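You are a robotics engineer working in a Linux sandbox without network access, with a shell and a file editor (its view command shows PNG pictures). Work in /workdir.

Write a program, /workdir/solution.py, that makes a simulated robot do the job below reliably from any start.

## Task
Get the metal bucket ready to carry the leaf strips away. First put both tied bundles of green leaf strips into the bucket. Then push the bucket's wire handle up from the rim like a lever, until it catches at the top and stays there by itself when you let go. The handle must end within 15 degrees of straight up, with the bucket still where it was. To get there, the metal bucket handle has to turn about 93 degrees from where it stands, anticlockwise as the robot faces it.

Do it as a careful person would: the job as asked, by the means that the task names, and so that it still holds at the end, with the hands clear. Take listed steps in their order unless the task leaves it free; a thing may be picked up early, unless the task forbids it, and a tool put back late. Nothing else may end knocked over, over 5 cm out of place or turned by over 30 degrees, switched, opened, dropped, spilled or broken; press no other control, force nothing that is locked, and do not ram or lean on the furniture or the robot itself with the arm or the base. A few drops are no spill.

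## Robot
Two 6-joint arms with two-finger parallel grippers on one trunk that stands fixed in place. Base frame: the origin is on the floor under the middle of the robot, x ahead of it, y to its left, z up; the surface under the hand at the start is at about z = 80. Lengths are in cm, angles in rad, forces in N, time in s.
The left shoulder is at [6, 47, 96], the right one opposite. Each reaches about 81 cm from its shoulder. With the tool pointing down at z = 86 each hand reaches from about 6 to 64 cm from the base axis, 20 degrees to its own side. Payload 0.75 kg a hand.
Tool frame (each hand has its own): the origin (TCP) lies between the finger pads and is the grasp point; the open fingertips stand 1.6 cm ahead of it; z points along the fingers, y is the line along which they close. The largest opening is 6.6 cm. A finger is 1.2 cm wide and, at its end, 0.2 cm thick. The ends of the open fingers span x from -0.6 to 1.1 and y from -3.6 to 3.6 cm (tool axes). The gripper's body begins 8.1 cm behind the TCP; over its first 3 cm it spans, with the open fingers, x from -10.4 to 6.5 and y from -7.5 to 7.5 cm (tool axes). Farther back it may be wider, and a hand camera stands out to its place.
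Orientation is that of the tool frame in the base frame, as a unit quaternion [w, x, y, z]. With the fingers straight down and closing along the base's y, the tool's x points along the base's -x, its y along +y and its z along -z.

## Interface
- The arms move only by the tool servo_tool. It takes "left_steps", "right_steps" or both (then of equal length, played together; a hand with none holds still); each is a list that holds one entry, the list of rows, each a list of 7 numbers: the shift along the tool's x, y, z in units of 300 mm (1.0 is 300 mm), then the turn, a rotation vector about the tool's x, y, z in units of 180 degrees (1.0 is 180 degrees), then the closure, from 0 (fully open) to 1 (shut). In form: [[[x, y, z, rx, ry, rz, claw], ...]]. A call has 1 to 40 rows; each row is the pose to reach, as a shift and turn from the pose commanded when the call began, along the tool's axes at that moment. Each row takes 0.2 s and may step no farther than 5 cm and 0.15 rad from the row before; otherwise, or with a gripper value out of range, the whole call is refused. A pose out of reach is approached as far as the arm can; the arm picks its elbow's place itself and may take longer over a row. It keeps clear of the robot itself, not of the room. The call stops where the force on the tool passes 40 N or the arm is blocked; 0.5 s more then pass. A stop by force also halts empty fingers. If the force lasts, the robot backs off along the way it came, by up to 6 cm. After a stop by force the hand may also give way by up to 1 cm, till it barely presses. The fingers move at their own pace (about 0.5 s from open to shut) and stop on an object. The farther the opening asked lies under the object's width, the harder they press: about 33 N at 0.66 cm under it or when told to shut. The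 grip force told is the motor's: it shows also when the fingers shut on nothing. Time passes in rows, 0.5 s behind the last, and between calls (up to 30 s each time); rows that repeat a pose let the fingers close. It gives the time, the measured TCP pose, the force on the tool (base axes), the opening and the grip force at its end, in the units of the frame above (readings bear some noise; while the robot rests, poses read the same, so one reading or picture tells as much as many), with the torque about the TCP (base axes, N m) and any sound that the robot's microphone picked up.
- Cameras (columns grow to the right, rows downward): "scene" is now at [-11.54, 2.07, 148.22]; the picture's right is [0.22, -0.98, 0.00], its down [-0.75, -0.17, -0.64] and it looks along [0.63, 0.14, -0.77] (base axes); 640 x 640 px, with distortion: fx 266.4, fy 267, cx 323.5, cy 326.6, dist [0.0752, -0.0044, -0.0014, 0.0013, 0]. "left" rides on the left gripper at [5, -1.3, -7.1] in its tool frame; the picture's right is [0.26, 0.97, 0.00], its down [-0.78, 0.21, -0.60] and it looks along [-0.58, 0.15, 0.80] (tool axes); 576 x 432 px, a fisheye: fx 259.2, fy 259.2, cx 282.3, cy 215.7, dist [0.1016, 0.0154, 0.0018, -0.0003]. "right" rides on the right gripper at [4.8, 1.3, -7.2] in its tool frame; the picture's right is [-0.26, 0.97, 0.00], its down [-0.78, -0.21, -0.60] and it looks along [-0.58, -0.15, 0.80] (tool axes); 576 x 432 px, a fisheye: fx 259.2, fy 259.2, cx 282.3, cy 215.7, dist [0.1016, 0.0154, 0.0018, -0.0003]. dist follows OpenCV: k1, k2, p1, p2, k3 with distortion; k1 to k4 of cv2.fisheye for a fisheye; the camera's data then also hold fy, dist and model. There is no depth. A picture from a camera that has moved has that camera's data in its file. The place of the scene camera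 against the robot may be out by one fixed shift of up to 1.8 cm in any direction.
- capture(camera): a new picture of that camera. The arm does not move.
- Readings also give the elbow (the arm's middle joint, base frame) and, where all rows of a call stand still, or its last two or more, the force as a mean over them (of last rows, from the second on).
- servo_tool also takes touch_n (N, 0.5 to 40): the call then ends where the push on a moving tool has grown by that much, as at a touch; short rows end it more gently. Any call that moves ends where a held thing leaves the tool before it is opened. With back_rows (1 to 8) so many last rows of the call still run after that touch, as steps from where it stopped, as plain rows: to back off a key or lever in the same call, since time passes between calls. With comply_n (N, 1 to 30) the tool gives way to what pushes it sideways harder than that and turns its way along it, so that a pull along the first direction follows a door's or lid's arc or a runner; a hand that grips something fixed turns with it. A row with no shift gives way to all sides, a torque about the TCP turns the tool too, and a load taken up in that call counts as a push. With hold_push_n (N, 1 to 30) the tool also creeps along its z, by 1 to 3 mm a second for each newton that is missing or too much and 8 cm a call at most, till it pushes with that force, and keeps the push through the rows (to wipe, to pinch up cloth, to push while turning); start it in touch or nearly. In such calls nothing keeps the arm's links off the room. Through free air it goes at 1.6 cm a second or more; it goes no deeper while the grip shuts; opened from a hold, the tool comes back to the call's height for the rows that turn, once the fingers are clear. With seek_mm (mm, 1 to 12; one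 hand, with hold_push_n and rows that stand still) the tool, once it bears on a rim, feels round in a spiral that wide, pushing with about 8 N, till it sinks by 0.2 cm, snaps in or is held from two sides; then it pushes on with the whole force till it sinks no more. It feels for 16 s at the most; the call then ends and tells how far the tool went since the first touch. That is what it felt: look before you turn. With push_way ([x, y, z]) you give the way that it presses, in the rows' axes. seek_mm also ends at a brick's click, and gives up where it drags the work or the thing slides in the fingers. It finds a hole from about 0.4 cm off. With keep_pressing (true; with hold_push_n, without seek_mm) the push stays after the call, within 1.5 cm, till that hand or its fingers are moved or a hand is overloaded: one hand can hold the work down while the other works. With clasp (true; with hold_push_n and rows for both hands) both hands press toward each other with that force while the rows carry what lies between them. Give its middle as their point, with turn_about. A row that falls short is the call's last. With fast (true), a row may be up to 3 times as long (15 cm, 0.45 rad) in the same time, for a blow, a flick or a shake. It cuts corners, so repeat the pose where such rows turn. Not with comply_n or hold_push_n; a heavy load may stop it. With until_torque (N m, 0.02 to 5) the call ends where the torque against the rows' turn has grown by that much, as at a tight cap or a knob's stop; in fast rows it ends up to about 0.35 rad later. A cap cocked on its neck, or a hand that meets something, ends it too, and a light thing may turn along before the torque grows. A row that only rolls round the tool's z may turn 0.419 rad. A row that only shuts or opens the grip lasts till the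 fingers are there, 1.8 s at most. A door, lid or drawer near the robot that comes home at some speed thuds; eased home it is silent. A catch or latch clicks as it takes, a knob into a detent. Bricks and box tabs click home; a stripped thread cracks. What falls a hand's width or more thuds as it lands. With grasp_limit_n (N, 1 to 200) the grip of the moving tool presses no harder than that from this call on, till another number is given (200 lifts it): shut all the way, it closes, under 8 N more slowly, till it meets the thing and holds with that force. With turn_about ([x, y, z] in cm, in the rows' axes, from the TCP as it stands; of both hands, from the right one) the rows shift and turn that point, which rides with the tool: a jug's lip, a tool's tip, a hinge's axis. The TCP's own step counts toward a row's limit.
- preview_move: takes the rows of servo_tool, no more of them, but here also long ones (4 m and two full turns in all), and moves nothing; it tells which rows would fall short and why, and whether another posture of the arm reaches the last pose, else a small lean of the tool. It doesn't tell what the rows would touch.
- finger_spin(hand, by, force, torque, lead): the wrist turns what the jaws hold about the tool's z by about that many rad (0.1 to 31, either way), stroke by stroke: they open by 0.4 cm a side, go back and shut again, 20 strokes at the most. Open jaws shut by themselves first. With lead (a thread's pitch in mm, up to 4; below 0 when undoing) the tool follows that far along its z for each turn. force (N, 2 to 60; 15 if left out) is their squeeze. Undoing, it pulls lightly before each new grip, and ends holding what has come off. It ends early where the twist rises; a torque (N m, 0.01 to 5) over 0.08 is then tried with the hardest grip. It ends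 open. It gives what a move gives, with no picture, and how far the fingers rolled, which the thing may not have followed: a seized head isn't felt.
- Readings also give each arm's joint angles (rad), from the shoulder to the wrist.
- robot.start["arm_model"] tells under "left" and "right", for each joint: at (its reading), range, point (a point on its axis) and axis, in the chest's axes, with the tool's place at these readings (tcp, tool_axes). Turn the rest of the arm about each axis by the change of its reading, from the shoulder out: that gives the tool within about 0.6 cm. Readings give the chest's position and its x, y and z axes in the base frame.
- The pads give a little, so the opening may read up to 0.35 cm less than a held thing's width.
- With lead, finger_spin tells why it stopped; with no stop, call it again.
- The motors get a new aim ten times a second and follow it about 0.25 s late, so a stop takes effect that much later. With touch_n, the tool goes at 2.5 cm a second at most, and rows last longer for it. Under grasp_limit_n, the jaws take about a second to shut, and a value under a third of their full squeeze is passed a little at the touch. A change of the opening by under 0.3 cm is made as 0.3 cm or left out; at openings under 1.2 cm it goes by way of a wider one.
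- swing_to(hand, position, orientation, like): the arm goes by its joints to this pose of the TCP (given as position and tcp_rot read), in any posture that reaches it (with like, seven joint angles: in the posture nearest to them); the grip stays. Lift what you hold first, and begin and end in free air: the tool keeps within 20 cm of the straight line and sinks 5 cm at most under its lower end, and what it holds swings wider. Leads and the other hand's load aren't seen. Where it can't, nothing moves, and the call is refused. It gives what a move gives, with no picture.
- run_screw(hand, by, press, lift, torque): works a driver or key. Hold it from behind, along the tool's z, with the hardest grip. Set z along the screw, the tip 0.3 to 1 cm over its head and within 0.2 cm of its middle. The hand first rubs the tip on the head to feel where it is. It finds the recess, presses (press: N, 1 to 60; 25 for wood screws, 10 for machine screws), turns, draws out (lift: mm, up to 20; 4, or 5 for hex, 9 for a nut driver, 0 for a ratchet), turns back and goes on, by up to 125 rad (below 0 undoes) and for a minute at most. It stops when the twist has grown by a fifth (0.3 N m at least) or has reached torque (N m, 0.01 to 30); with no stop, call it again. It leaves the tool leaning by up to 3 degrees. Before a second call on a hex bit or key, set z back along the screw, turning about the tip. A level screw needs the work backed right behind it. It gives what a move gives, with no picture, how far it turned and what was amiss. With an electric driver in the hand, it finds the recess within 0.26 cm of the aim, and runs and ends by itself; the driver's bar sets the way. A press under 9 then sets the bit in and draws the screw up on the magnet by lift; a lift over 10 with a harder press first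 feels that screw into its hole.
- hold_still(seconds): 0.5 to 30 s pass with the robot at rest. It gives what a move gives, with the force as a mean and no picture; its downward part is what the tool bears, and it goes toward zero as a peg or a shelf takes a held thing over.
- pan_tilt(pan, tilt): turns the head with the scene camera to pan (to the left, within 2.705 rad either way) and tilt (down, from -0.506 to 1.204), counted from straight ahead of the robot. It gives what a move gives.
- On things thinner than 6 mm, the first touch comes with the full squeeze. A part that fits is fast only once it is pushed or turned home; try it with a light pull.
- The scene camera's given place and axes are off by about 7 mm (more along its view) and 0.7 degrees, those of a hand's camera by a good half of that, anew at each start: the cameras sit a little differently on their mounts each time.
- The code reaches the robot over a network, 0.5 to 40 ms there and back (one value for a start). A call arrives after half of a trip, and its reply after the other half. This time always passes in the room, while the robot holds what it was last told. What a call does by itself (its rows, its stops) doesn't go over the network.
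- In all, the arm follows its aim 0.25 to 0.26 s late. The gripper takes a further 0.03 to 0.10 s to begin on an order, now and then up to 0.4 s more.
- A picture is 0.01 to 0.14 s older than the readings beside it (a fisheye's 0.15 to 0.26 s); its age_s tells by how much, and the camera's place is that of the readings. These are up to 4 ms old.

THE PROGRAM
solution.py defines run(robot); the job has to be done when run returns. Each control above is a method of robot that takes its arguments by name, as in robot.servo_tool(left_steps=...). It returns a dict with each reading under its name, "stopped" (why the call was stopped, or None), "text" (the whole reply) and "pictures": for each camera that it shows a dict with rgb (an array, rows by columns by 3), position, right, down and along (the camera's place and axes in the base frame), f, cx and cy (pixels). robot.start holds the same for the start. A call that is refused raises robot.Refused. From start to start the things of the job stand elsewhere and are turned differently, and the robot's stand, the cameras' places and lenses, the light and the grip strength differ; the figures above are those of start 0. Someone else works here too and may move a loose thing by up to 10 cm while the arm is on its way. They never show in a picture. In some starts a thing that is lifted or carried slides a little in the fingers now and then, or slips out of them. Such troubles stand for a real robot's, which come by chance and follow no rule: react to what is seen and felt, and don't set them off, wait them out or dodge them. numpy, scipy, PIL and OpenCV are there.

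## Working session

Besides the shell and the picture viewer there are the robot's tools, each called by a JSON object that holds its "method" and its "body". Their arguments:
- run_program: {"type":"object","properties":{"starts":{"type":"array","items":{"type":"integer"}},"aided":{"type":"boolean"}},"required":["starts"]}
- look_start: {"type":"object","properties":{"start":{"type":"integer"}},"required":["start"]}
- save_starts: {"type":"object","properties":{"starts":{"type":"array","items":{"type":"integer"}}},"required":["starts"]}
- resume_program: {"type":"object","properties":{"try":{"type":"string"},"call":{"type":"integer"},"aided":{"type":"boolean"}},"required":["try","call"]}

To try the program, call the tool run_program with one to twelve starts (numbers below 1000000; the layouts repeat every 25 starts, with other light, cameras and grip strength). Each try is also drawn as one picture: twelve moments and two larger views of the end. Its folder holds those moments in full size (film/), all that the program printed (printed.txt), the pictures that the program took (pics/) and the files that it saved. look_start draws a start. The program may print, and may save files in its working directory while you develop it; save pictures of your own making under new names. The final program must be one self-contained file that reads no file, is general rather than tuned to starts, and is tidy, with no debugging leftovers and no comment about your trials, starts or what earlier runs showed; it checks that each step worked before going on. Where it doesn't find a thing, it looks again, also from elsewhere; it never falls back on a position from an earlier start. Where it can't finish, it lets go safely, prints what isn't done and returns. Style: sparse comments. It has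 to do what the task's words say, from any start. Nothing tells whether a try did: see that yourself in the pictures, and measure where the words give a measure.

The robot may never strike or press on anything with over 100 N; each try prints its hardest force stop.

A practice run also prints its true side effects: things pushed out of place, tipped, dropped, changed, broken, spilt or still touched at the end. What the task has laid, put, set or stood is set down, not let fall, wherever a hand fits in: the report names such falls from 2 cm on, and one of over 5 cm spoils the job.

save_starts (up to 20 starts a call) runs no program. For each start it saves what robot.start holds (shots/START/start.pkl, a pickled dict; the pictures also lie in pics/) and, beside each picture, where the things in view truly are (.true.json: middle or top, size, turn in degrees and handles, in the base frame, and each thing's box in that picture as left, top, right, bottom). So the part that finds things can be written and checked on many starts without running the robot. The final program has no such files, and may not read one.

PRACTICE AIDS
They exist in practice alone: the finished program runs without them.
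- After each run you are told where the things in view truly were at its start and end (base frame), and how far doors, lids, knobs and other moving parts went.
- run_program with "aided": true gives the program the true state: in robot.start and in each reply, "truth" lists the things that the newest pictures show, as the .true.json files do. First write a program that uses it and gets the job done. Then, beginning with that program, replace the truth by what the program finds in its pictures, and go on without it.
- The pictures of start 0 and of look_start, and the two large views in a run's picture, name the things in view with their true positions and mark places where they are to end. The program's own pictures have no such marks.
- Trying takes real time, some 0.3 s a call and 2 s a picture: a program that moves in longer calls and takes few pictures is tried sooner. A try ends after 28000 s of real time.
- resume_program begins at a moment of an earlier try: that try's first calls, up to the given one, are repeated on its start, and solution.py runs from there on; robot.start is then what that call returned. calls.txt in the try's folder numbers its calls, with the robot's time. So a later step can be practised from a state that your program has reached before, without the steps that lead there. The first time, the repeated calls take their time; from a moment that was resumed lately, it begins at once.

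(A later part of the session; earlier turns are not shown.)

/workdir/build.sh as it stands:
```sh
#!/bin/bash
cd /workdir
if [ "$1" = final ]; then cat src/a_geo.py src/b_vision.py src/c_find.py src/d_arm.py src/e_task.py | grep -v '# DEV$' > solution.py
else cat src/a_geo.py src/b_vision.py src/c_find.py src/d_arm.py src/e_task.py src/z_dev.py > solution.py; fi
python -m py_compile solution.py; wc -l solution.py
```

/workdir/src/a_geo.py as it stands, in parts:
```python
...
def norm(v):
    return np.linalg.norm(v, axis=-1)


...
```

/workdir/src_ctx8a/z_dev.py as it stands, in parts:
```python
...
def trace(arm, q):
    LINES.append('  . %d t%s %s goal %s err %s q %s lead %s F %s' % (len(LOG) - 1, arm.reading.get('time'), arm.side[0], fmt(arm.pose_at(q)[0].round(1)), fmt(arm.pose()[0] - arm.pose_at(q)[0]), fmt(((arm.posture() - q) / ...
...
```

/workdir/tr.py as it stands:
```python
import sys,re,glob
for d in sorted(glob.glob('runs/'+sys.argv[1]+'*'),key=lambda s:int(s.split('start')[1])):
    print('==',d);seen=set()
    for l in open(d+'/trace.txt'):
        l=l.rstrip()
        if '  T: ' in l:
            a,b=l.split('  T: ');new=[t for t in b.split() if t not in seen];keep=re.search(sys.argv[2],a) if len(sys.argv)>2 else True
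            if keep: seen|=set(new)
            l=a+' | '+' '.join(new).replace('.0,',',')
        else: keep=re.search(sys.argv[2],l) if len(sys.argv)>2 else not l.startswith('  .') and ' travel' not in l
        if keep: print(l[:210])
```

{"method": "run_program", "body": {"starts": [1000,1001,1002,1003,1004,1005,1006,1012,1014,1017,1022,1023]}}

```text
start 1000: the program ran to its end; ended at 177 s after 97 calls; force stops 0; side effects: none; picture: runs/040_start1000/film.png
truly, at the start (base frame, cm): fresh strip bundle middle [31.1, 37.6, 81.3], turned -129.0 degrees; metal bucket middle [36.0, -2.0, 93.0], turned 0.0 degrees; fresh strip bundle middle [35.6, 23.3, 81.3], turned 173.0 degrees; metal bucket handle middle [36.0, -11.3, 103.5], turned to 93.0 degrees (shut 93.0, open -93.0); leaf trimming middle [54.0, -48.5, 80.2], turned 25.0 degrees; part of a fresh leaf strip middle [52.2, -32.3, 80.4], turned to -3.8 degrees (shut 0.0, open 45.0); cabbage seedling middle [58.8, 37.8, 86.5], turned 0.0 degrees; part of a fresh leaf strip middle [52.1, -30.9, 80.2], turned to -3.8 degrees (shut 0.0, open 45.0)
truly, at the end (base frame, cm): fresh strip bundle middle [42.5, -4.8, 88.2], turned 134.0 degrees; metal bucket middle [36.2, -1.9, 93.0], turned 1.0 degrees; fresh strip bundle middle [37.7, -8.8, 88.2], turned -67.0 degrees; metal bucket handle middle [36.2, -2.0, 113.3], turned to 0.5 degrees (shut 93.0, open -93.0); leaf trimming middle [54.0, -48.5, 80.2], turned 25.0 degrees; part of a fresh leaf strip middle [52.2, -32.3, 80.4], turned to -3.8 degrees (shut 0.0, open 45.0)
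truly, parts that move: metal bucket handle turns from 93 (shut) to -93 (open) degrees: 93 at the start, 0.5 to 93 on the way, 0.5 at the end; part of a fresh leaf strip turns from 0 (shut) to 45 (open) degrees: -3.8 at the start, -3.8 to -3.8 on the way, -3.8 at the end; part of a fresh leaf strip turns from 0 (shut) to 45 (open) degrees: -3.8 at the start, -3.8 to -3.8 on the way, -3.8 at the end; left bench drawer slides from 0 (shut) to 320 (open) mm: 0 at the start, 0 to 0 on the way, 0 at the end; part of a fresh leaf strip turns from 0 (shut) to 45 (open) degrees: 3.8 at the start, 3.8 to 3.8 on the way, 3.8 at the end; part of a fresh leaf strip turns from 0 (shut) to 45 (open) degrees: 3.7 at the start, 3.7 to 3.7 on the way, 3.7 at the end; part of a fresh leaf strip turns from 0 (shut) to 45 (open) degrees: 3.2 at the start, 3.2 to 3.2 on the way, 3.2 at the end; part of a fresh leaf strip turns from 0 (shut) to 45 (open) degrees: -0 at the start, -0 to -0 on the way, -0 at the end
Done: both bundles are in the bucket and its handle stands upright.

start 1001: the program ran to its end; ended at 205 s after 115 calls; force stops 0; side effects: none; picture: runs/040_start1001/film.png
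truly, at the start (base frame, cm): fresh strip bundle middle [37.0, 41.7, 81.3], turned 161.0 degrees; metal bucket middle [36.0, -2.0, 93.0], turned 0.0 degrees; fresh strip bundle middle [44.1, 16.6, 81.3], turned -170.0 degrees; metal bucket handle middle [36.0, -11.3, 103.5], turned to 93.0 degrees (shut 93.0, open -93.0); leaf trimming middle [54.0, -48.5, 80.2], turned 25.0 degrees; part of a fresh leaf strip middle [52.2, -32.3, 80.4], turned to -3.8 degrees (shut 0.0, open 45.0); cabbage seedling middle [58.8, 37.8, 86.5], turned 0.0 degrees
truly, at the end (base frame, cm): fresh strip bundle middle [43.0, -5.0, 88.4], turned -50.0 degrees; metal bucket middle [36.3, -1.8, 93.0], turned 1.0 degrees; fresh strip bundle middle [36.5, -8.5, 88.2], turned 108.0 degrees; metal bucket handle middle [36.2, -1.7, 113.3], turned to -0.9 degrees (shut 93.0, open -93.0); leaf trimming middle [54.0, -48.5, 80.2], turned 25.0 degrees; part of a fresh leaf strip middle [52.2, -32.3, 80.4], turned to -3.8 degrees (shut 0.0, open 45.0)
truly, parts that move: metal bucket handle turns from 93 (shut) to -93 (open) degrees: 93 at the start, -0.9 to 93 on the way, -0.9 at the end; part of a fresh leaf strip turns from 0 (shut) to 45 (open) degrees: -3.8 at the start, -3.8 to -3.8 on the way, -3.8 at the end; left bench drawer slides from 0 (shut) to 320 (open) mm: 0 at the start, 0 to 0 on the way, 0 at the end; part of a fresh leaf strip turns from 0 (shut) to 45 (open) degrees: 3.8 at the start, 3.8 to 3.8 on the way, 3.8 at the end; part of a fresh leaf strip turns from 0 (shut) to 45 (open) degrees: 3.7 at the start, 3.7 to 3.7 on the way, 3.7 at the end; part of a fresh leaf strip turns from 0 (shut) to 45 (open) degrees: 3.2 at the start, 3.2 to 3.2 on the way, 3.2 at the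 end; part of a fresh leaf strip turns from 0 (shut) to 45 (open) degrees: -0 at the start, -0 to -0 on the way, -0 at the end; part of a fresh leaf strip turns from 0 (shut) to 45 (open) degrees: -0 at the start, -0 to -0 on the way, -0 at the end
Done: both bundles are in the bucket and its handle stands upright.

start 1002: the program ran to its end; ended at 202 s after 114 calls; force stops 0; side effects: none; picture: runs/040_start1002/film.png
truly, at the start (base frame, cm): fresh strip bundle middle [36.7, 32.1, 81.3], turned -150.0 degrees; metal bucket middle [36.0, -2.0, 93.0], turned 0.0 degrees; fresh strip bundle middle [42.1, 16.6, 81.3], turned -174.0 degrees; metal bucket handle middle [36.0, -11.3, 103.5], turned to 93.0 degrees (shut 93.0, open -93.0); leaf trimming middle [54.0, -48.5, 80.2], turned 25.0 degrees; part of a fresh leaf strip middle [52.2, -32.3, 80.4], turned to -3.8 degrees (shut 0.0, open 45.0); cabbage seedling middle [58.8, 37.8, 86.5], turned 0.0 degrees; part of a fresh leaf strip middle [52.1, -30.9, 80.2], turned to -3.8 degrees (shut 0.0, open 45.0)
truly, at the end (base frame, cm): fresh strip bundle middle [43.0, -5.3, 88.4], turned -47.0 degrees; metal bucket middle [36.1, -1.9, 93.0], turned 0.0 degrees; fresh strip bundle middle [37.8, -9.1, 88.3], turned 116.0 degrees; metal bucket handle middle [36.1, -1.6, 113.3], turned to -1.8 degrees (shut 93.0, open -93.0); leaf trimming middle [54.0, -48.5, 80.2], turned 25.0 degrees; part of a fresh leaf strip middle [52.2, -32.3, 80.4], turned to -3.8 degrees (shut 0.0, open 45.0)
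truly, parts that move: metal bucket handle turns from 93 (shut) to -93 (open) degrees: 93 at the start, -1.8 to 93 on the way, -1.8 at the end; part of a fresh leaf strip turns from 0 (shut) to 45 (open) degrees: -3.8 at the start, -3.8 to -3.8 on the way, -3.8 at the end; part of a fresh leaf strip turns from 0 (shut) to 45 (open) degrees: -3.8 at the start, -3.8 to -3.8 on the way, -3.8 at the end; left bench drawer slides from 0 (shut) to 320 (open) mm: 0 at the start, 0 to 0 on the way, 0 at the end; part of a fresh leaf strip turns from 0 (shut) to 45 (open) degrees: 3.8 at the start, 3.8 to 3.8 on the way, 3.8 at the end; part of a fresh leaf strip turns from 0 (shut) to 45 (open) degrees: 3.7 at the start, 3.7 to 3.7 on the way, 3.7 at the end; part of a fresh leaf strip turns from 0 (shut) to 45 (open) degrees: 3.2 at the start, 3.2 to 3.2 on the way, 3.2 at the end; part of a fresh leaf strip turns from 0 (shut) to 45 (open) degrees: -0 at the start, -0 to -0 on the way, -0 at the end
Done: both bundles are in the bucket and its handle stands upright.

start 1003: the program ran to its end; ended at 176 s after 93 calls; force stops 0; side effects: none; picture: runs/040_start1003/film.png
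truly, at the start (base frame, cm): fresh strip bundle middle [34.6, 33.5, 81.3], turned 105.0 degrees; metal bucket middle [36.0, -2.0, 93.0], turned 0.0 degrees; fresh strip bundle middle [46.0, 27.8, 81.3], turned -98.0 degrees; metal bucket handle middle [36.0, -11.3, 103.5], turned to 93.0 degrees (shut 93.0, open -93.0); leaf trimming middle [54.0, -48.5, 80.2], turned 25.0 degrees; part of a fresh leaf strip middle [52.2, -32.3, 80.4], turned to -3.8 degrees (shut 0.0, open 45.0); part of a fresh leaf strip middle [52.1, -30.9, 80.2], turned to -3.8 degrees (shut 0.0, open 45.0)
truly, at the end (base frame, cm): fresh strip bundle middle [42.2, -5.7, 88.3], turned -42.0 degrees; metal bucket middle [36.2, -1.7, 93.0], turned 0.0 degrees; fresh strip bundle middle [36.6, -8.4, 88.2], turned 119.0 degrees; metal bucket handle middle [36.2, -0.8, 113.2], turned to -5.2 degrees (shut 93.0, open -93.0); leaf trimming middle [54.0, -48.5, 80.2], turned 25.0 degrees; part of a fresh leaf strip middle [52.2, -32.3, 80.4], turned to -3.8 degrees (shut 0.0, open 45.0)
truly, parts that move: metal bucket handle turns from 93 (shut) to -93 (open) degrees: 93 at the start, -5.2 to 93 on the way, -5.2 at the end; part of a fresh leaf strip turns from 0 (shut) to 45 (open) degrees: -3.8 at the start, -3.8 to -3.8 on the way, -3.8 at the end; part of a fresh leaf strip turns from 0 (shut) to 45 (open) degrees: -3.8 at the start, -3.8 to -3.8 on the way, -3.8 at the end; left bench drawer slides from 0 (shut) to 320 (open) mm: 0 at the start, 0 to 0 on the way, 0 at the end; part of a fresh leaf strip turns from 0 (shut) to 45 (open) degrees: 3.8 at the start, 3.8 to 3.8 on the way, 3.8 at the end; part of a fresh leaf strip turns from 0 (shut) to 45 (open) degrees: 3.7 at the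 start, 3.7 to 3.7 on the way, 3.7 at the end; part of a fresh leaf strip turns from 0 (shut) to 45 (open) degrees: 3.2 at the start, 3.2 to 3.2 on the way, 3.2 at the end; part of a fresh leaf strip turns from 0 (shut) to 45 (open) degrees: -0 at the start, -0 to -0 on the way, -0 at the end
Done: both bundles are in the bucket and its handle stands upright.

start 1004: the program ran to its end; ended at 159 s after 90 calls; force stops 5, the hardest at 40 N; side effects: none; picture: runs/040_start1004/film.png
truly, at the start (base frame, cm): fresh strip bundle middle [44.3, 35.5, 81.3], turned 28.0 degrees; metal bucket middle [41.0, -7.0, 93.0], turned 0.0 degrees; fresh strip bundle middle [44.3, 19.7, 81.3], turned 170.0 degrees; metal bucket handle middle [41.0, -16.3, 103.5], turned to 93.0 degrees (shut 93.0, open -93.0)
truly, at the end (base frame, cm): fresh strip bundle middle [42.7, -7.0, 81.7], turned 134.0 degrees; metal bucket middle [41.0, -6.9, 93.0], turned 0.0 degrees; fresh strip bundle middle [42.5, -14.0, 88.3], turned -67.0 degrees; metal bucket handle middle [41.0, -7.4, 113.3], turned to 3.2 degrees (shut 93.0, open -93.0)
truly, parts that move: metal bucket handle turns from 93 (shut) to -93 (open) degrees: 93 at the start, 3.2 to 93 on the way, 3.2 at the end; left bench drawer slides from 0 (shut) to 320 (open) mm: 0 at the start, 0 to 0 on the way, 0 at the end; part of a fresh leaf strip turns from 0 (shut) to 45 (open) degrees: 0 at the start, 0 to 0 on the way, 0 at the end; part of a fresh leaf strip turns from 0 (shut) to 45 (open) degrees: 0 at the start, 0 to 0 on the way, 0 at the end; part of a fresh leaf strip turns from 0 (shut) to 45 (open) degrees: -0 at the start, -0 to -0 on the way, -0 at the end; part of a fresh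 leaf strip turns from 0 (shut) to 45 (open) degrees: -3.2 at the start, -3.2 to -3.2 on the way, -3.2 at the end; part of a fresh leaf strip turns from 0 (shut) to 45 (open) degrees: 0 at the start, 0 to 0 on the way, 0 at the end; middle bench drawer slides from 0 (shut) to 320 (open) mm: 0 at the start, 0 to 0 on the way, 0 at the end
Setback: stopped in row 2 (left hand): the force on the tool passed its limit at 40 N (the readings are from after the stop); the commanded pose is now the measured one
Setback: stopped in row 4 (left hand): the force on the tool passed its limit at 40 N (the readings are from after the stop); the commanded pose is now the measured one
Done: both bundles are in the bucket and its handle stands upright.

start 1005: the program ran to its end; ended at 154 s after 88 calls; force stops 0; side effects: none; picture: runs/040_start1005/film.png
truly, at the start (base frame, cm): fresh strip bundle middle [46.8, 41.4, 81.3], turned -129.0 degrees; metal bucket middle [46.0, 3.0, 93.0], turned 0.0 degrees; fresh strip bundle middle [47.3, 26.8, 81.3], turned -173.0 degrees; metal bucket handle middle [46.0, -6.3, 103.5], turned to 93.0 degrees (shut 93.0, open -93.0)
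truly, at the end (base frame, cm): fresh strip bundle middle [52.7, 1.0, 88.2], turned -38.0 degrees; metal bucket middle [46.1, 3.3, 93.0], turned 0.0 degrees; fresh strip bundle middle [48.9, -3.7, 88.4], turned -57.0 degrees; metal bucket handle middle [46.1, 3.4, 113.3], turned to -1.0 degrees (shut 93.0, open -93.0)
truly, parts that move: metal bucket handle turns from 93 (shut) to -93 (open) degrees: 93 at the start, -1 to 93 on the way, -1 at the end; left bench drawer slides from 0 (shut) to 320 (open) mm: 0 at the start, 0 to 0 on the way, 0 at the end; part of a fresh leaf strip turns from 0 (shut) to 45 (open) degrees: 3.2 at the start, 3.2 to 3.2 on the way, 3.2 at the end; part of a fresh leaf strip turns from 0 (shut) to 45 (open) degrees: -0 at the start, -0 to -0 on the way, -0 at the end; part of a fresh leaf strip turns from 0 (shut) to 45 (open) degrees: -0 at the start, -0 to -0 on the way, -0 at the end; part of a fresh leaf strip turns from 0 (shut) to 45 (open) degrees: 2.5 at the start, 2.5 to 2.5 on the way, 2.5 at the end; part of a fresh leaf strip turns from 0 (shut) to 45 (open) degrees: -0 at the start, -0 to -0 on the way, -0 at the end; part of a fresh leaf strip turns from 0 (shut) to 45 (open) degrees: 0 at the start, 0 to 0 on the way, 0 at the end
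Done: both bundles are in the bucket and its handle stands upright.

start 1006: the program ran to its end; ended at 174 s after 98 calls; force stops 0; side effects: none; picture: runs/040_start1006/film.png
truly, at the start (base frame, cm): fresh strip bundle middle [38.8, 36.6, 81.3], turned 25.0 degrees; metal bucket middle [41.0, -2.0, 93.0], turned 0.0 degrees; fresh strip bundle middle [42.6, 21.9, 81.3], turned -67.0 degrees; metal bucket handle middle [41.0, -11.3, 103.5], turned to 93.0 degrees (shut 93.0, open -93.0)
truly, at the end (base frame, cm): fresh strip bundle middle [47.1, -5.0, 88.2], turned 141.0 degrees; metal bucket middle [40.9, -1.8, 93.0], turned -1.0 degrees; fresh strip bundle middle [42.7, -9.6, 88.4], turned 112.0 degrees; metal bucket handle middle [40.9, -2.4, 113.3], turned to 3.2 degrees (shut 93.0, open -93.0)
truly, parts that move: metal bucket handle turns from 93 (shut) to -93 (open) degrees: 93 at the start, 3.2 to 93 on the way, 3.2 at the end; left bench drawer slides from 0 (shut) to 320 (open) mm: 0 at the start, 0 to 0 on the way, 0 at the end; part of a fresh leaf strip turns from 0 (shut) to 45 (open) degrees: -0 at the start, -0 to -0 on the way, -0 at the end; part of a fresh leaf strip turns from 0 (shut) to 45 (open) degrees: 0 at the start, 0 to 0 on the way, 0 at the end; part of a fresh leaf strip turns from 0 (shut) to 45 (open) degrees: 0 at the start, 0 to 0 on the way, 0 at the end; part of a fresh leaf strip turns from 0 (shut) to 45 (open) degrees: 0 at the start, 0 to 0 on the way, 0 at the end; part of a fresh leaf strip turns from 0 (shut) to 45 (open) degrees: -0 at the start, -0 to -0 on the way, -0 at the end; part of a fresh leaf strip turns from 0 (shut) to 45 (open) degrees: -3.2 at the start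, -3.2 to -3.2 on the way, -3.2 at the end
Done: both bundles are in the bucket and its handle stands upright.

start 1012: the program ran to its end; ended at 181 s after 99 calls; force stops 0; side effects: none; picture: runs/040_start1012/film.png
truly, at the start (base frame, cm): fresh strip bundle middle [47.2, 33.3, 81.3], turned -16.0 degrees; metal bucket middle [46.0, -2.0, 93.0], turned 0.0 degrees; fresh strip bundle middle [41.7, 23.0, 81.3], turned -170.0 degrees; metal bucket handle middle [46.0, -11.3, 103.5], turned to 93.0 degrees (shut 93.0, open -93.0)
truly, at the end (base frame, cm): fresh strip bundle middle [53.3, -4.4, 88.4], turned 144.0 degrees; metal bucket middle [46.2, -1.6, 93.0], turned 1.0 degrees; fresh strip bundle middle [47.8, -8.7, 88.3], turned -59.0 degrees; metal bucket handle middle [46.2, -1.7, 113.3], turned to 1.1 degrees (shut 93.0, open -93.0)
truly, parts that move: metal bucket handle turns from 93 (shut) to -93 (open) degrees: 93 at the start, 1.1 to 93 on the way, 1.1 at the end; left bench drawer slides from 0 (shut) to 320 (open) mm: 0 at the start, 0 to 0 on the way, 0 at the end; part of a fresh leaf strip turns from 0 (shut) to 45 (open) degrees: 0 at the start, 0 to 0 on the way, 0 at the end; part of a fresh leaf strip turns from 0 (shut) to 45 (open) degrees: 0 at the start, 0 to 0 on the way, 0 at the end; part of a fresh leaf strip turns from 0 (shut) to 45 (open) degrees: 0 at the start, 0 to 0 on the way, 0 at the end; part of a fresh leaf strip turns from 0 (shut) to 45 (open) degrees: -0 at the start, -0 to -0 on the way, -0 at the end; part of a fresh leaf strip turns from 0 (shut) to 45 (open) degrees: -3.2 at the start, -3.2 to -3.2 on the way, -3.2 at the end; middle bench drawer slides from 0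 (shut) to 320 (open) mm: 0 at the start, 0 to 0 on the way, 0 at the end
Done: both bundles are in the bucket and its handle stands upright.

start 1014: the program ran to its end; ended at 241 s after 120 calls; force stops 0; side effects: none; picture: runs/040_start1014/film.png
truly, at the start (base frame, cm): fresh strip bundle middle [38.8, 31.1, 81.3], turned 174.0 degrees; metal bucket middle [41.0, -12.0, 93.0], turned 0.0 degrees; fresh strip bundle middle [42.9, 12.6, 81.3], turned -174.0 degrees; metal bucket handle middle [41.0, -21.3, 103.5], turned to 93.0 degrees (shut 93.0, open -93.0); part of a fresh leaf strip middle [57.2, -42.3, 80.4], turned to -3.8 degrees (shut 0.0, open 45.0)
truly, at the end (base frame, cm): fresh strip bundle middle [42.3, -5.7, 88.0], turned -124.0 degrees; metal bucket middle [41.1, -11.8, 93.0], turned 1.0 degrees; fresh strip bundle middle [46.7, -9.2, 87.9], turned -145.0 degrees; metal bucket handle middle [41.1, -11.9, 113.3], turned to 0.5 degrees (shut 93.0, open -93.0); part of a fresh leaf strip middle [57.2, -42.3, 80.4], turned to -3.8 degrees (shut 0.0, open 45.0)
truly, parts that move: metal bucket handle turns from 93 (shut) to -93 (open) degrees: 93 at the start, 0.5 to 93 on the way, 0.5 at the end; part of a fresh leaf strip turns from 0 (shut) to 45 (open) degrees: -3.8 at the start, -3.8 to 2.5 on the way, -3.8 at the end; left bench drawer slides from 0 (shut) to 320 (open) mm: 0 at the start, 0 to 0 on the way, 0 at the end; middle bench drawer slides from 0 (shut) to 320 (open) mm: 0 at the start, 0 to 0 on the way, 0 at the end; part of a fresh leaf strip turns from 0 (shut) to 45 (open) degrees: 0 at the start, 0 to 0 on the way, 0 at the end; part of a fresh leaf strip turns from 0 (shut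) to 45 (open) degrees: -3.2 at the start, -3.2 to -3.2 on the way, -3.2 at the end; part of a fresh leaf strip turns from 0 (shut) to 45 (open) degrees: -3.8 at the start, -3.8 to -3.8 on the way, -3.8 at the end; part of a fresh leaf strip turns from 0 (shut) to 45 (open) degrees: -3.8 at the start, -3.8 to -3.8 on the way, -3.8 at the end
Done: both bundles are in the bucket and its handle stands upright.

start 1017: the program ran to its end; ended at 176 s after 98 calls; force stops 0; side effects: none; picture: runs/040_start1017/film.png
truly, at the start (base frame, cm): fresh strip bundle middle [43.0, 39.9, 81.3], turned 113.0 degrees; metal bucket middle [36.0, 3.0, 93.0], turned 0.0 degrees; fresh strip bundle middle [38.4, 24.7, 81.3], turned -152.0 degrees; metal bucket handle middle [36.0, -6.3, 103.5], turned to 93.0 degrees (shut 93.0, open -93.0); leaf trimming middle [54.0, -43.5, 80.2], turned 25.0 degrees; cabbage seedling middle [58.8, 42.8, 86.5], turned 0.0 degrees
truly, at the end (base frame, cm): fresh strip bundle middle [43.4, 0.4, 88.4], turned -49.0 degrees; metal bucket middle [36.0, 3.2, 93.0], turned 0.0 degrees; fresh strip bundle middle [37.9, -2.9, 88.0], turned 110.0 degrees; metal bucket handle middle [36.0, 3.1, 113.3], turned to 0.8 degrees (shut 93.0, open -93.0); leaf trimming middle [54.0, -43.5, 80.2], turned 25.0 degrees; cabbage seedling middle [58.8, 42.8, 86.5], turned 0.0 degrees
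truly, parts that move: metal bucket handle turns from 93 (shut) to -93 (open) degrees: 93 at the start, 0.8 to 93 on the way, 0.8 at the end; left bench drawer slides from 0 (shut) to 320 (open) mm: 0 at the start, 0 to 0 on the way, 0 at the end; part of a fresh leaf strip turns from 0 (shut) to 45 (open) degrees: 3.8 at the start, 3.8 to 3.8 on the way, 3.8 at the end; part of a fresh leaf strip turns from 0 (shut) to 45 (open) degrees: 3.7 at the start, 3.7 to 3.7 on the way, 3.7 at the end; part of a fresh leaf strip turns from 0 (shut) to 45 (open) degrees: 3.2 at the start, 3.2 to 3.2 on the way, 3.2 at the end; part of a fresh leaf strip turns from 0 (shut) to 45 (open) degrees: -0 at the start, -0 to -0 on the way, -0 at the end; part of a fresh leaf strip turns from 0 (shut) to 45 (open) degrees: -0 at the start, -0 to -0 on the way, -0 at the end; part of a fresh leaf strip turns from 0 (shut) to 45 (open) degrees: 0 at the start, 0 to 0 on the way, 0 at the end
Done: both bundles are in the bucket and its handle stands upright.

start 1022: the program ran to its end; ended at 182 s after 99 calls; force stops 0; side effects: none; picture: runs/040_start1022/film.png
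truly, at the start (base frame, cm): fresh strip bundle middle [31.5, 42.6, 81.3], turned 104.0 degrees; metal bucket middle [36.0, -2.0, 93.0], turned 0.0 degrees; fresh strip bundle middle [47.2, 28.5, 81.3], turned -90.0 degrees; metal bucket handle middle [36.0, -11.3, 103.5], turned to 93.0 degrees (shut 93.0, open -93.0); leaf trimming middle [54.0, -48.5, 80.2], turned 25.0 degrees; part of a fresh leaf strip middle [52.2, -32.3, 80.4], turned to -3.8 degrees (shut 0.0, open 45.0); cabbage seedling middle [58.8, 37.8, 86.5], turned 0.0 degrees; part of a fresh leaf strip middle [52.1, -30.9, 80.2], turned to -3.8 degrees (shut 0.0, open 45.0)
truly, at the end (base frame, cm): fresh strip bundle middle [41.2, -6.4, 88.2], turned 121.0 degrees; metal bucket middle [36.0, -1.8, 93.0], turned -1.0 degrees; fresh strip bundle middle [35.6, -8.7, 88.2], turned 115.0 degrees; metal bucket handle middle [35.9, -2.6, 113.2], turned to 5.1 degrees (shut 93.0, open -93.0); leaf trimming middle [54.0, -48.5, 80.2], turned 25.0 degrees; part of a fresh leaf strip middle [52.2, -32.3, 80.4], turned to -3.8 degrees (shut 0.0, open 45.0)
truly, parts that move: metal bucket handle turns from 93 (shut) to -93 (open) degrees: 93 at the start, 5.1 to 93 on the way, 5.1 at the end; part of a fresh leaf strip turns from 0 (shut) to 45 (open) degrees: -3.8 at the start, -3.8 to -3.8 on the way, -3.8 at the end; part of a fresh leaf strip turns from 0 (shut) to 45 (open) degrees: -3.8 at the start, -3.8 to -3.8 on the way, -3.8 at the end; part of a fresh leaf strip turns from 0 (shut) to 45 (open) degrees: 3.8 at the start, 3.8 to 3.8 on the way, 3.8 at the end; left bench drawer slides from 0 (shut) to 320 (open) mm: 0 at the start, 0 to 0 on the way, 0 at the end; part of a fresh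 leaf strip turns from 0 (shut) to 45 (open) degrees: 3.7 at the start, 3.7 to 3.7 on the way, 3.7 at the end; part of a fresh leaf strip turns from 0 (shut) to 45 (open) degrees: 3.2 at the start, 3.2 to 3.2 on the way, 3.2 at the end; part of a fresh leaf strip turns from 0 (shut) to 45 (open) degrees: -0 at the start, -0 to -0 on the way, -0 at the end
Done: both bundles are in the bucket and its handle stands upright.

start 1023: the program ran to its end; ended at 212 s after 118 calls; force stops 0; side effects: none; picture: runs/040_start1023/film.png
truly, at the start (base frame, cm): fresh strip bundle middle [31.4, 33.6, 81.3], turned 64.0 degrees; metal bucket middle [36.0, -2.0, 93.0], turned 0.0 degrees; fresh strip bundle middle [33.0, 18.9, 81.3], turned -176.0 degrees; metal bucket handle middle [36.0, -11.3, 103.5], turned to 93.0 degrees (shut 93.0, open -93.0); leaf trimming middle [54.0, -48.5, 80.2], turned 25.0 degrees; part of a fresh leaf strip middle [52.2, -32.3, 80.4], turned to -3.8 degrees (shut 0.0, open 45.0); cabbage seedling middle [58.8, 37.8, 86.5], turned 0.0 degrees; part of a fresh leaf strip middle [52.1, -30.9, 80.2], turned to -3.8 degrees (shut 0.0, open 45.0)
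truly, at the end (base frame, cm): fresh strip bundle middle [41.0, -5.9, 88.1], turned -52.0 degrees; metal bucket middle [35.9, -1.7, 93.0], turned -1.0 degrees; fresh strip bundle middle [35.4, -8.5, 88.2], turned -69.0 degrees; metal bucket handle middle [35.9, -2.6, 113.2], turned to 5.4 degrees (shut 93.0, open -93.0); leaf trimming middle [54.0, -48.5, 80.2], turned 25.0 degrees; part of a fresh leaf strip middle [52.2, -32.3, 80.4], turned to -3.8 degrees (shut 0.0, open 45.0)
truly, parts that move: metal bucket handle turns from 93 (shut) to -93 (open) degrees: 93 at the start, 5.4 to 93 on the way, 5.4 at the end; part of a fresh leaf strip turns from 0 (shut) to 45 (open) degrees: -3.8 at the start, -3.8 to -3.8 on the way, -3.8 at the end; part of a fresh leaf strip turns from 0 (shut) to 45 (open) degrees: -3.8 at the start, -3.8 to -3.8 on the way, -3.8 at the end; left bench drawer slides from 0 (shut) to 320 (open) mm: 0 at the start, 0 to 0 on the way, 0 at the end; part of a fresh leaf strip turns from 0 (shut) to 45 (open) degrees: -3.8 at the start, -3.8 to 3.8 on the way, -3.8 at the end; part of a fresh leaf strip turns from 0 (shut) to 45 (open) degrees: -0 at the start, -0 to -0 on the way, -0 at the end; part of a fresh leaf strip turns from 0 (shut) to 45 (open) degrees: -0 at the start, -0 to -0 on the way, -0 at the end; part of a fresh leaf strip turns from 0 (shut) to 45 (open) degrees: 0 at the start, 0 to 0 on the way, 0 at the end
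Done: both bundles are in the bucket and its handle stands upright.
```

```bash
cd /workdir; cat runs/040_start1004/calls.txt | cut -c1-170 | head -80; ls runs/040_start1004 runs/040_start1004/pics | tr '\n' ' ' | sed 's/[0-9]*_[a-z]*\.json //g'
```

```text
1 0.5 s capture
2 6.3 s servo_tool
3 6.3 s capture
4 14.6 s servo_tool
5 14.6 s capture
6 16.5 s servo_tool
7 16.5 s capture
8 18.3 s servo_tool
9 18.4 s capture
10 20.8 s servo_tool
11 20.8 s capture
12 22.7 s servo_tool
13 22.7 s capture
14 24.4 s servo_tool
15 24.4 s capture
16 26.3 s servo_tool
17 28.3 s servo_tool
18 28.3 s capture
19 32.9 s servo_tool
20 32.9 s capture
21 35.8 s servo_tool
22 35.8 s capture
23 39.0 s servo_tool
24 39.0 s capture
25 39.2 s capture
26 41.8 s servo_tool
27 41.8 s capture
28 44.1 s servo_tool
29 44.1 s capture
30 46.5 s servo_tool
31 46.5 s capture
32 47.8 s servo_tool
33 50.0 s servo_tool
34 50.0 s capture
35 51.5 s servo_tool
36 54.5 s servo_tool
37 55.4 s servo_tool
38 61.3 s servo_tool
39 61.4 s capture
40 69.8 s servo_tool
41 69.9 s capture
42 71.7 s servo_tool
43 72.8 s servo_tool
44 72.8 s capture
45 74.5 s servo_tool
46 74.6 s capture
47 76.4 s servo_tool
48 78.4 s servo_tool
49 78.4 s capture
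50 83.2 s servo_tool
51 83.2 s capture
52 85.9 s servo_tool
53 85.9 s capture
54 88.5 s servo_tool
55 88.5 s capture
56 88.8 s capture
57 91.6 s servo_tool
58 91.6 s capture
59 94.0 s servo_tool
60 94.0 s capture
61 96.3 s servo_tool
62 96.3 s capture
63 97.7 s servo_tool
64 100.0 s servo_tool
65 100.0 s capture
66 101.6 s servo_tool
67 103.3 s servo_tool
68 105.2 s servo_tool
69 108.0 s servo_tool
70 109.1 s servo_tool
71 115.3 s servo_tool
72 115.3 s capture
73 121.6 s servo_tool
74 121.7 s capture
75 127.3 s servo_tool
76 127.3 s capture
77 133.2 s servo_tool
78 133.2 s capture
79 135.3 s servo_tool
80 137.2 s servo_tool
runs/040_start1004: calls.txt film film.png pics printed.txt solution.py  runs/040_start1004/pics: 000_left.png 000_right.png 000_scene.png 001_scene.png 004_left.png 007_left.png 009_left.png 011_left.png 014_left.png 016_left.png 018_left.png 022_left.png 025_left.png 027_left.png 030_left.png 031_scene.png 033_left.png 035_left.png 038_left.png 041_left.png 048_scene.png 051_left.png 054_left.png 056_left.png 060_left.png 063_left.png 065_left.png 068_left.png 069_scene.png 071_left.png 074_left.png 076_left.png 080_left.png 089_scene.png 092_left.png 094_scene.png 096_right.png 111_scene.png 
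```

View /workdir/runs/040_start1004/film.png

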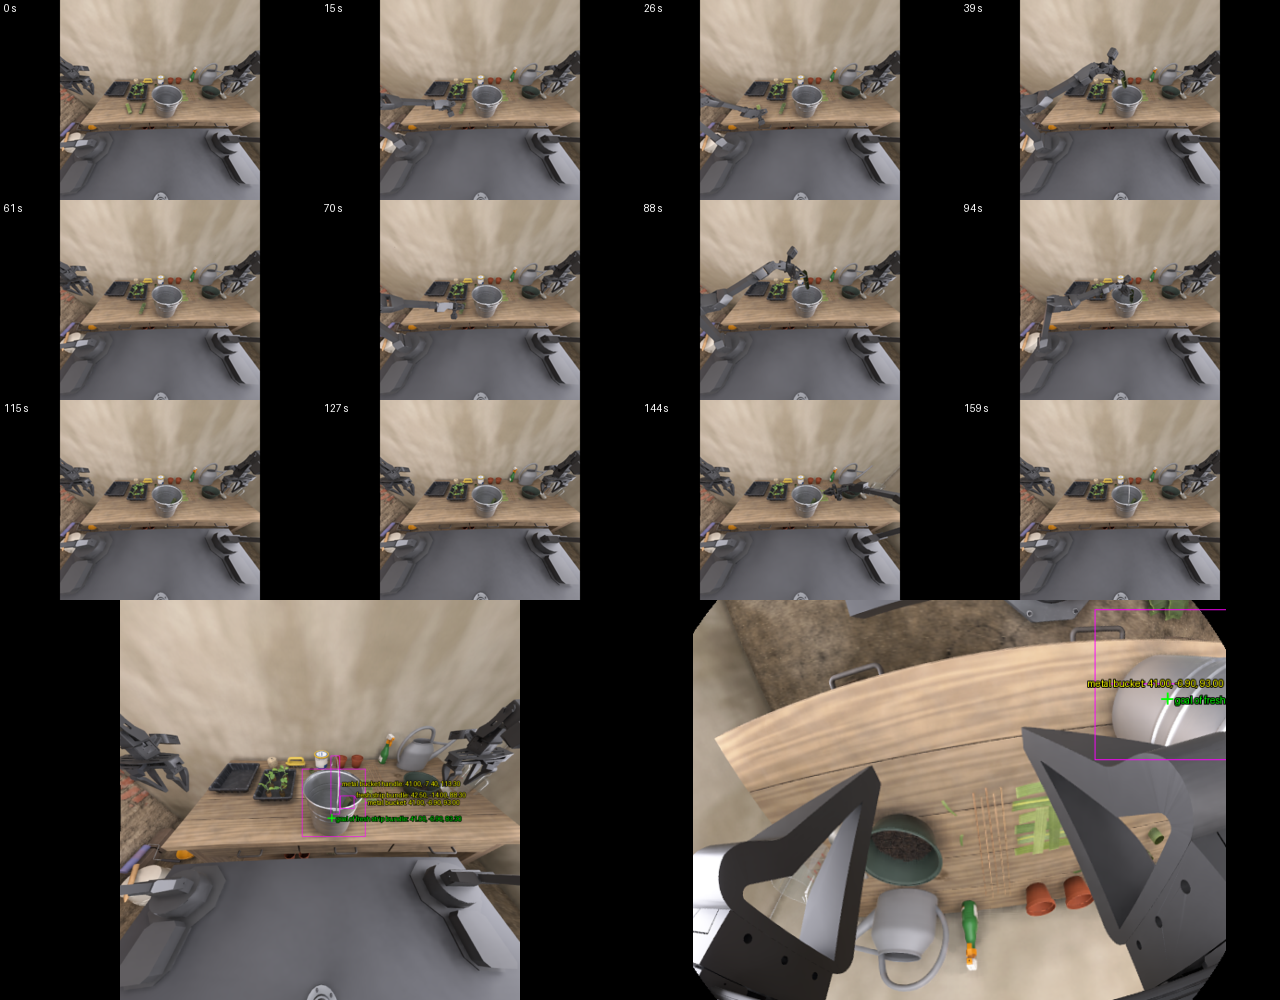

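```bash
cd /workdir && ./build.sh
```

```text
1376 solution.py
```

{"method": "run_program", "body": {"starts": [1004], "aided": true}}

```text
start 1004: the program ran to its end; ended at 150 s after 88 calls; force stops 1, the hardest at 40 N; side effects: none; picture: runs/041_start1004/film.png
truly, at the start (base frame, cm): fresh strip bundle middle [44.3, 35.5, 81.3], turned 28.0 degrees; metal bucket middle [41.0, -7.0, 93.0], turned 0.0 degrees; fresh strip bundle middle [44.3, 19.7, 81.3], turned 170.0 degrees; metal bucket handle middle [41.0, -16.3, 103.5], turned to 93.0 degrees (shut 93.0, open -93.0)
truly, at the end (base frame, cm): fresh strip bundle middle [46.6, -9.6, 88.0], turned 130.0 degrees; metal bucket middle [40.9, -6.8, 93.0], turned -1.0 degrees; fresh strip bundle middle [42.3, -13.6, 88.2], turned -68.0 degrees; metal bucket handle middle [40.9, -7.4, 113.3], turned to 3.5 degrees (shut 93.0, open -93.0)
truly, parts that move: metal bucket handle turns from 93 (shut) to -93 (open) degrees: 93 at the start, 3.5 to 93 on the way, 3.5 at the end; left bench drawer slides from 0 (shut) to 320 (open) mm: 0 at the start, 0 to 0 on the way, 0 at the end; part of a fresh leaf strip turns from 0 (shut) to 45 (open) degrees: 0 at the start, 0 to 0 on the way, 0 at the end; part of a fresh leaf strip turns from 0 (shut) to 45 (open) degrees: 0 at the start, 0 to 0 on the way, 0 at the end; part of a fresh leaf strip turns from 0 (shut) to 45 (open) degrees: -0 at the start, -0 to -0 on the way, -0 at the end; part of a fresh leaf strip turns from 0 (shut) to 45 (open) degrees: -3.2 at the start, -3.2 to -3.2 on the way, -3.2 at the end; part of a fresh leaf strip turns from 0 (shut) to 45 (open) degrees: 0 at the start, 0 to 0 on the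 way, 0 at the end; middle bench drawer slides from 0 (shut) to 320 (open) mm: 0 at the start, 0 to 0 on the way, 0 at the end
Done: both bundles are in the bucket and its handle stands upright.
```

```bash
cd /workdir && grep -n "holds" runs/041_start1004/trace.txt | cut -c1-200; grep -A9 " rest " runs/041_start1004/trace.txt | cut -c1-230; for r in 031 032 035 039; do python tr.py $r " holds" | tr '\n' ' ' | sed 's/== runs\//\n/g' | cut -c1-80; done
```

```text
8:3 holds [12.21,7.91,5.73,4.63,9.57,8.45,6.23,3.05]
25 rest 2.65 [1.31,4.0,38.0,80.56,5.88,0.78]
  . 26 t41.4 l goal [46.3,-8.9,98.1] err [0.17,0.02,-0.15] q [0.1,0.3,-0.4,-0.1,0.1,0.1] lead [-1.7,-0.3] F [7.2,-9.9,0.0]
  . 27 t43.6 l goal [46.3,-8.9,93.6] err [0.17,-0.01,0.94] q [0.2,-0.6,-0.4,-0.3,0.2,-0.1] lead [-2.0,-0.3] F [-8.8,12.5,6.6]
28 hold [5.99,1.15,42.56] [5.98,1.16,42.61] 3.16  T: b[46.1,-8.1,88.5,137.0,76.0,80.4] K[41.0,-7.0,93.0,0.0,0.0,80.0] b[44.3,19.7,81.3,170.0,0.0,80.0] H93.0
29 touch [0.17,-0.01,0.94]  T: b[46.1,-8.1,88.5,137.0,76.0,80.4] K[41.0,-7.0,93.0,0.0,0.0,80.0] b[44.3,19.7,81.3,170.0,0.0,80.0] H93.0
  . 30 t45.2 l goal [46.3,-8.9,93.3] err [0.13,0.01,0.07] q [0.1,0.1,-0.3,-0.3,0.1,-0.1] lead [-2.0,-0.3] F [-2.9,3.3,4.3]
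31 after  T: b[46.7,-9.8,88.0,131.0,61.0,80.4] K[41.0,-7.0,93.0,0.0,0.0,80.0] b[44.3,19.7,81.3,170.0,0.0,80.0] H93.0
  . 32 t48.2 l goal [45.7,-7.8,113.0] err [-0.06,-0.34,-1.11] q [-0.2,0.9,0.1,-0.1,-0.0,-0.3] lead [-2.0,-0.3] F [3.8,-7.8,-3.4]
32 left travel 1.0 lack 0.0 gap 4.68
  . 33 t54.2 l goal [30.3,47.3,115.9] err [-0.4,-0.2,0.68] q [-0.2,-1.7,0.1,-0.4,-0.6,-0.1] lead [-2.6,-0.3] F [13.2,-1.3,10.1]
--
56 rest 2.52 [1.29,5.0,38.0,81.63,4.78,0.66]
  . 57 t89.1 l goal [42.0,-12.8,98.1] err [-0.07,-0.1,-0.22] q [-0.0,0.3,-0.1,-0.2,-0.0,0.1] lead [-1.5,-0.5] F [12.5,-20.8,5.7]
  . 58 t91.2 l goal [42.0,-12.8,93.7] err [0.09,-0.03,0.74] q [0.1,-0.5,-0.1,-0.1,-0.1,0.1] lead [-1.7,-0.5] F [-18.5,30.0,0.0]
59 hold [6.09,1.0,43.63] [6.08,0.99,42.14] 3.15  T: b[46.7,-9.8,88.0,131.0,61.0,80.4] K[41.0,-7.0,93.0,0.0,0.0,80.0] b[41.8,-12.1,88.5,-63.0,78.0,80.4] H93.0
60 touch [0.09,-0.03,0.74]  T: b[46.7,-9.8,88.0,131.0,61.0,80.4] K[41.0,-7.0,93.0,0.0,0.0,80.0] b[41.8,-12.1,88.5,-63.0,78.0,80.4] H93.0
  . 61 t92.9 l goal [42.0,-12.8,93.4] err [0.12,0.03,0.18] q [-0.0,-0.2,0.2,0.4,-0.3,-0.0] lead [-1.7,-0.5] F [5.4,-6.5,6.5]
62 after  T: b[46.7,-9.8,88.0,131.0,61.0,80.4] K[41.0,-7.0,93.0,0.0,0.0,80.0] b[42.4,-13.8,88.2,-68.0,65.0,80.4] H93.0
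63 !! stopped in row 8 (left hand): the force on the tool passed its limit at 40 N (the readings are from after the stop); the commanded pose is now the measured one
  . 64 t97.7 l goal [41.4,-11.7,113.0] err [-0.27,-0.49,-1.39] q [-0.2,1.2,-0.2,-0.7,0.3,0.0] lead [-1.7,-0.5] F [-2.0,1.3,-10.9]
64 left travel 1.0 lack 0.0 gap 4.73

031_start89 3 holds [16.77,11.83,11.02,8.99,14.77,10.95,9.31,8.79] 
031_start204 3 holds [10.71,8.4,6.41,5.29,10.07,9.02,6.71,3.63] 
031_start212 3 holds [8.98,8.39,3.65,2.54,8.87,6.05,4.13,2.16] 
031_start214 3 holds [16.3,11.39,10.76,8.73,14.4,10.69,8.93,8.4] 
031_start222 3 holds [7.57,2.75,2.13,1.46,5.23,3.22,1.83,1.67] 
031_start223 3 holds [8.0,3.5,2.19,1.46,5.56,3.51,1.87,1.67] 

032_start300 3 holds [6.14,3.5,2.27,1.46,5.98,3.87,1.93,1.67] 
032_start301 3 holds [6.04,3.5,2.94,1.48,7.8,2.9,2.21,1.67] 
032_start302 3 holds [5.55,3.5,2.41,1.46,6.68,4.47,2.03,1.67] 
032_start303 3 holds [6.01,3.5,2.24,1.46,5.83,3.74,1.91,1.67] 
032_start305 3 holds [5.72,3.5,2.7,1.46,7.8,2.9,2.16,1.67] 
032_start306 3 holds [8.41,4.67,3.04,1.92,8.93,3.46,2.48,1.67] 
032_start307 3 holds [5.8,3.78,1.88,1.46,3.82,2.62,1.75,1.67] 
032_start308 3 holds [8.78,4.14,2.61,1.73,6.38,3.66,2.57,1.67] 
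032_start309 3 holds [8.6,5.5,2.61,1.73,6.24,3.54,2.54,1.67] 
032_start310 3 holds [10.49,4.14,2.61,1.77,7.39,4.49,3.13,1.67] 
032_start311 3 holds [5.55,3.5,2.47,1.46,7.0,4.73,2.07,1.67] 
032_start313 3 holds [7.27,4.46,2.19,1.57,8.07,2.9,2.37,1.67] 

035_start304 3 holds [10.46,8.25,6.2,5.09,9.92,8.85,6.56,3.46] 
035_start312 3 holds [10.78,6.91,4.93,2.26,7.98,5.74,3.07,2.07] 
035_start314 3 holds [26.08,18.3,13.96,13.27,19.64,14.15,12.66,12.85] 
035_start315 3 holds [8.38,5.33,2.61,1.73,6.08,3.4,2.52,1.67] 
035_start316 6 holds [5.25,3.29,1.81,1.46,3.78,2.62,1.75,1.67] 
035_start317 3 holds [5.48,3.5,1.84,1.46,3.78,3.19,1.75,1.67] 
035_start318 3 holds [8.66,5.54,2.61,1.73,6.29,3.58,2.55,1.67] 
035_start319 3 holds [5.3,3.34,1.81,1.46,3.78,2.62,1.75,1.67] 
035_start320 3 holds [7.66,4.78,2.25,1.73,8.54,2.92,2.42,1.67] 
035_start321 3 holds [8.02,5.06,2.29,1.73,5.81,3.16,2.47,1.67] 
035_start324 3 holds [7.1,4.33,2.17,1.73,7.86,2.9,2.35,1.67] 

039_start347 3 holds [7.07,4.84,2.06,1.46,4.84,2.87,1.78,1.67] 
039_start353 3 holds [5.93,3.5,2.22,1.46,5.72,3.65,1.89,1.67] 
039_start364 3 holds [22.19,16.17,13.19,11.92,17.63,12.85,12.64,12.09] 6 holds [
039_start389 3 holds [16.24,11.17,10.46,8.46,13.99,10.4,8.53,7.81] 6 holds [4.48
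```

```bash
cd /workdir && python - <<'EOF'
import glob,re,numpy as np
for d in sorted(glob.glob('runs/03[0-9]_*')+glob.glob('runs/041*')):
    try: t=open(d+'/trace.txt').read()
    except: continue
    n=int(d.split('start')[1])%25
    q=[eval(m)[-1] for m in re.findall(r' rest [\d.]+ (\[.*?\])',t)]
    F=[np.linalg.norm(eval(m)) for m in re.findall(r' F (\[.*?\])',t)]
    h=re.findall(r' holds (\[.*?\])',t)
    if q and (min(q)<1.05 or max(F)>28): print(d,n,q,round(max(F)),[min(eval(x)) for x in h],t.count('stopped in'))
EOF
```

```text
runs/030_start139 14 [0.48, 0.45] 34 [8.32] 0
runs/030_start204 4 [0.74, 0.7] 37 [2.26] 0
runs/030_start211 11 [1.17, 1.11] 28 [1.5] 0
runs/031_start204 4 [0.77, 0.48] 38 [3.63] 0
runs/031_start212 12 [0.49, 0.56] 37 [2.16] 0
runs/031_start214 14 [0.42, 0.49, 0.49, 0.46] 39 [8.4] 0
runs/031_start223 23 [1.04, 0.91] 30 [1.46] 0
runs/031_start89 14 [0.58, 0.55, 0.52, 0.49] 38 [8.79] 0
runs/032_start305 5 [1.13, 1.11] 30 [1.46] 0
runs/032_start308 8 [0.73, 1.0] 34 [1.67] 0
runs/032_start313 13 [0.97, 1.03] 27 [1.57] 0
runs/035_start304 4 [0.76, 0.62] 39 [3.46] 0
runs/035_start312 12 [0.77, 0.76] 39 [2.07] 0
runs/035_start314 14 [0.56, 0.53] 37 [12.66] 0
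runs/035_start315 15 [1.13, 1.08] 28 [1.67] 0
runs/035_start318 18 [1.09, 0.97] 29 [1.67] 0
runs/035_start320 20 [0.94, 0.46] 31 [1.67] 0
runs/035_start321 21 [0.91, 1.0] 26 [1.67] 0
runs/035_start324 24 [1.15, 1.19] 32 [1.67] 0
runs/036_start214 14 [1.62, 1.72] 28 [8.55, 1.46] 0
runs/036_start314 14 [1.7, 1.63] 28 [12.11, 1.46] 0
runs/037_start337 12 [1.23, 0.92] 34 [11.96, 1.67] 0
runs/039_start364 14 [1.65, 1.6] 29 [11.92, 1.46] 0
runs/041_start1004 4 [0.78, 0.66] 38 [3.05] 1
```

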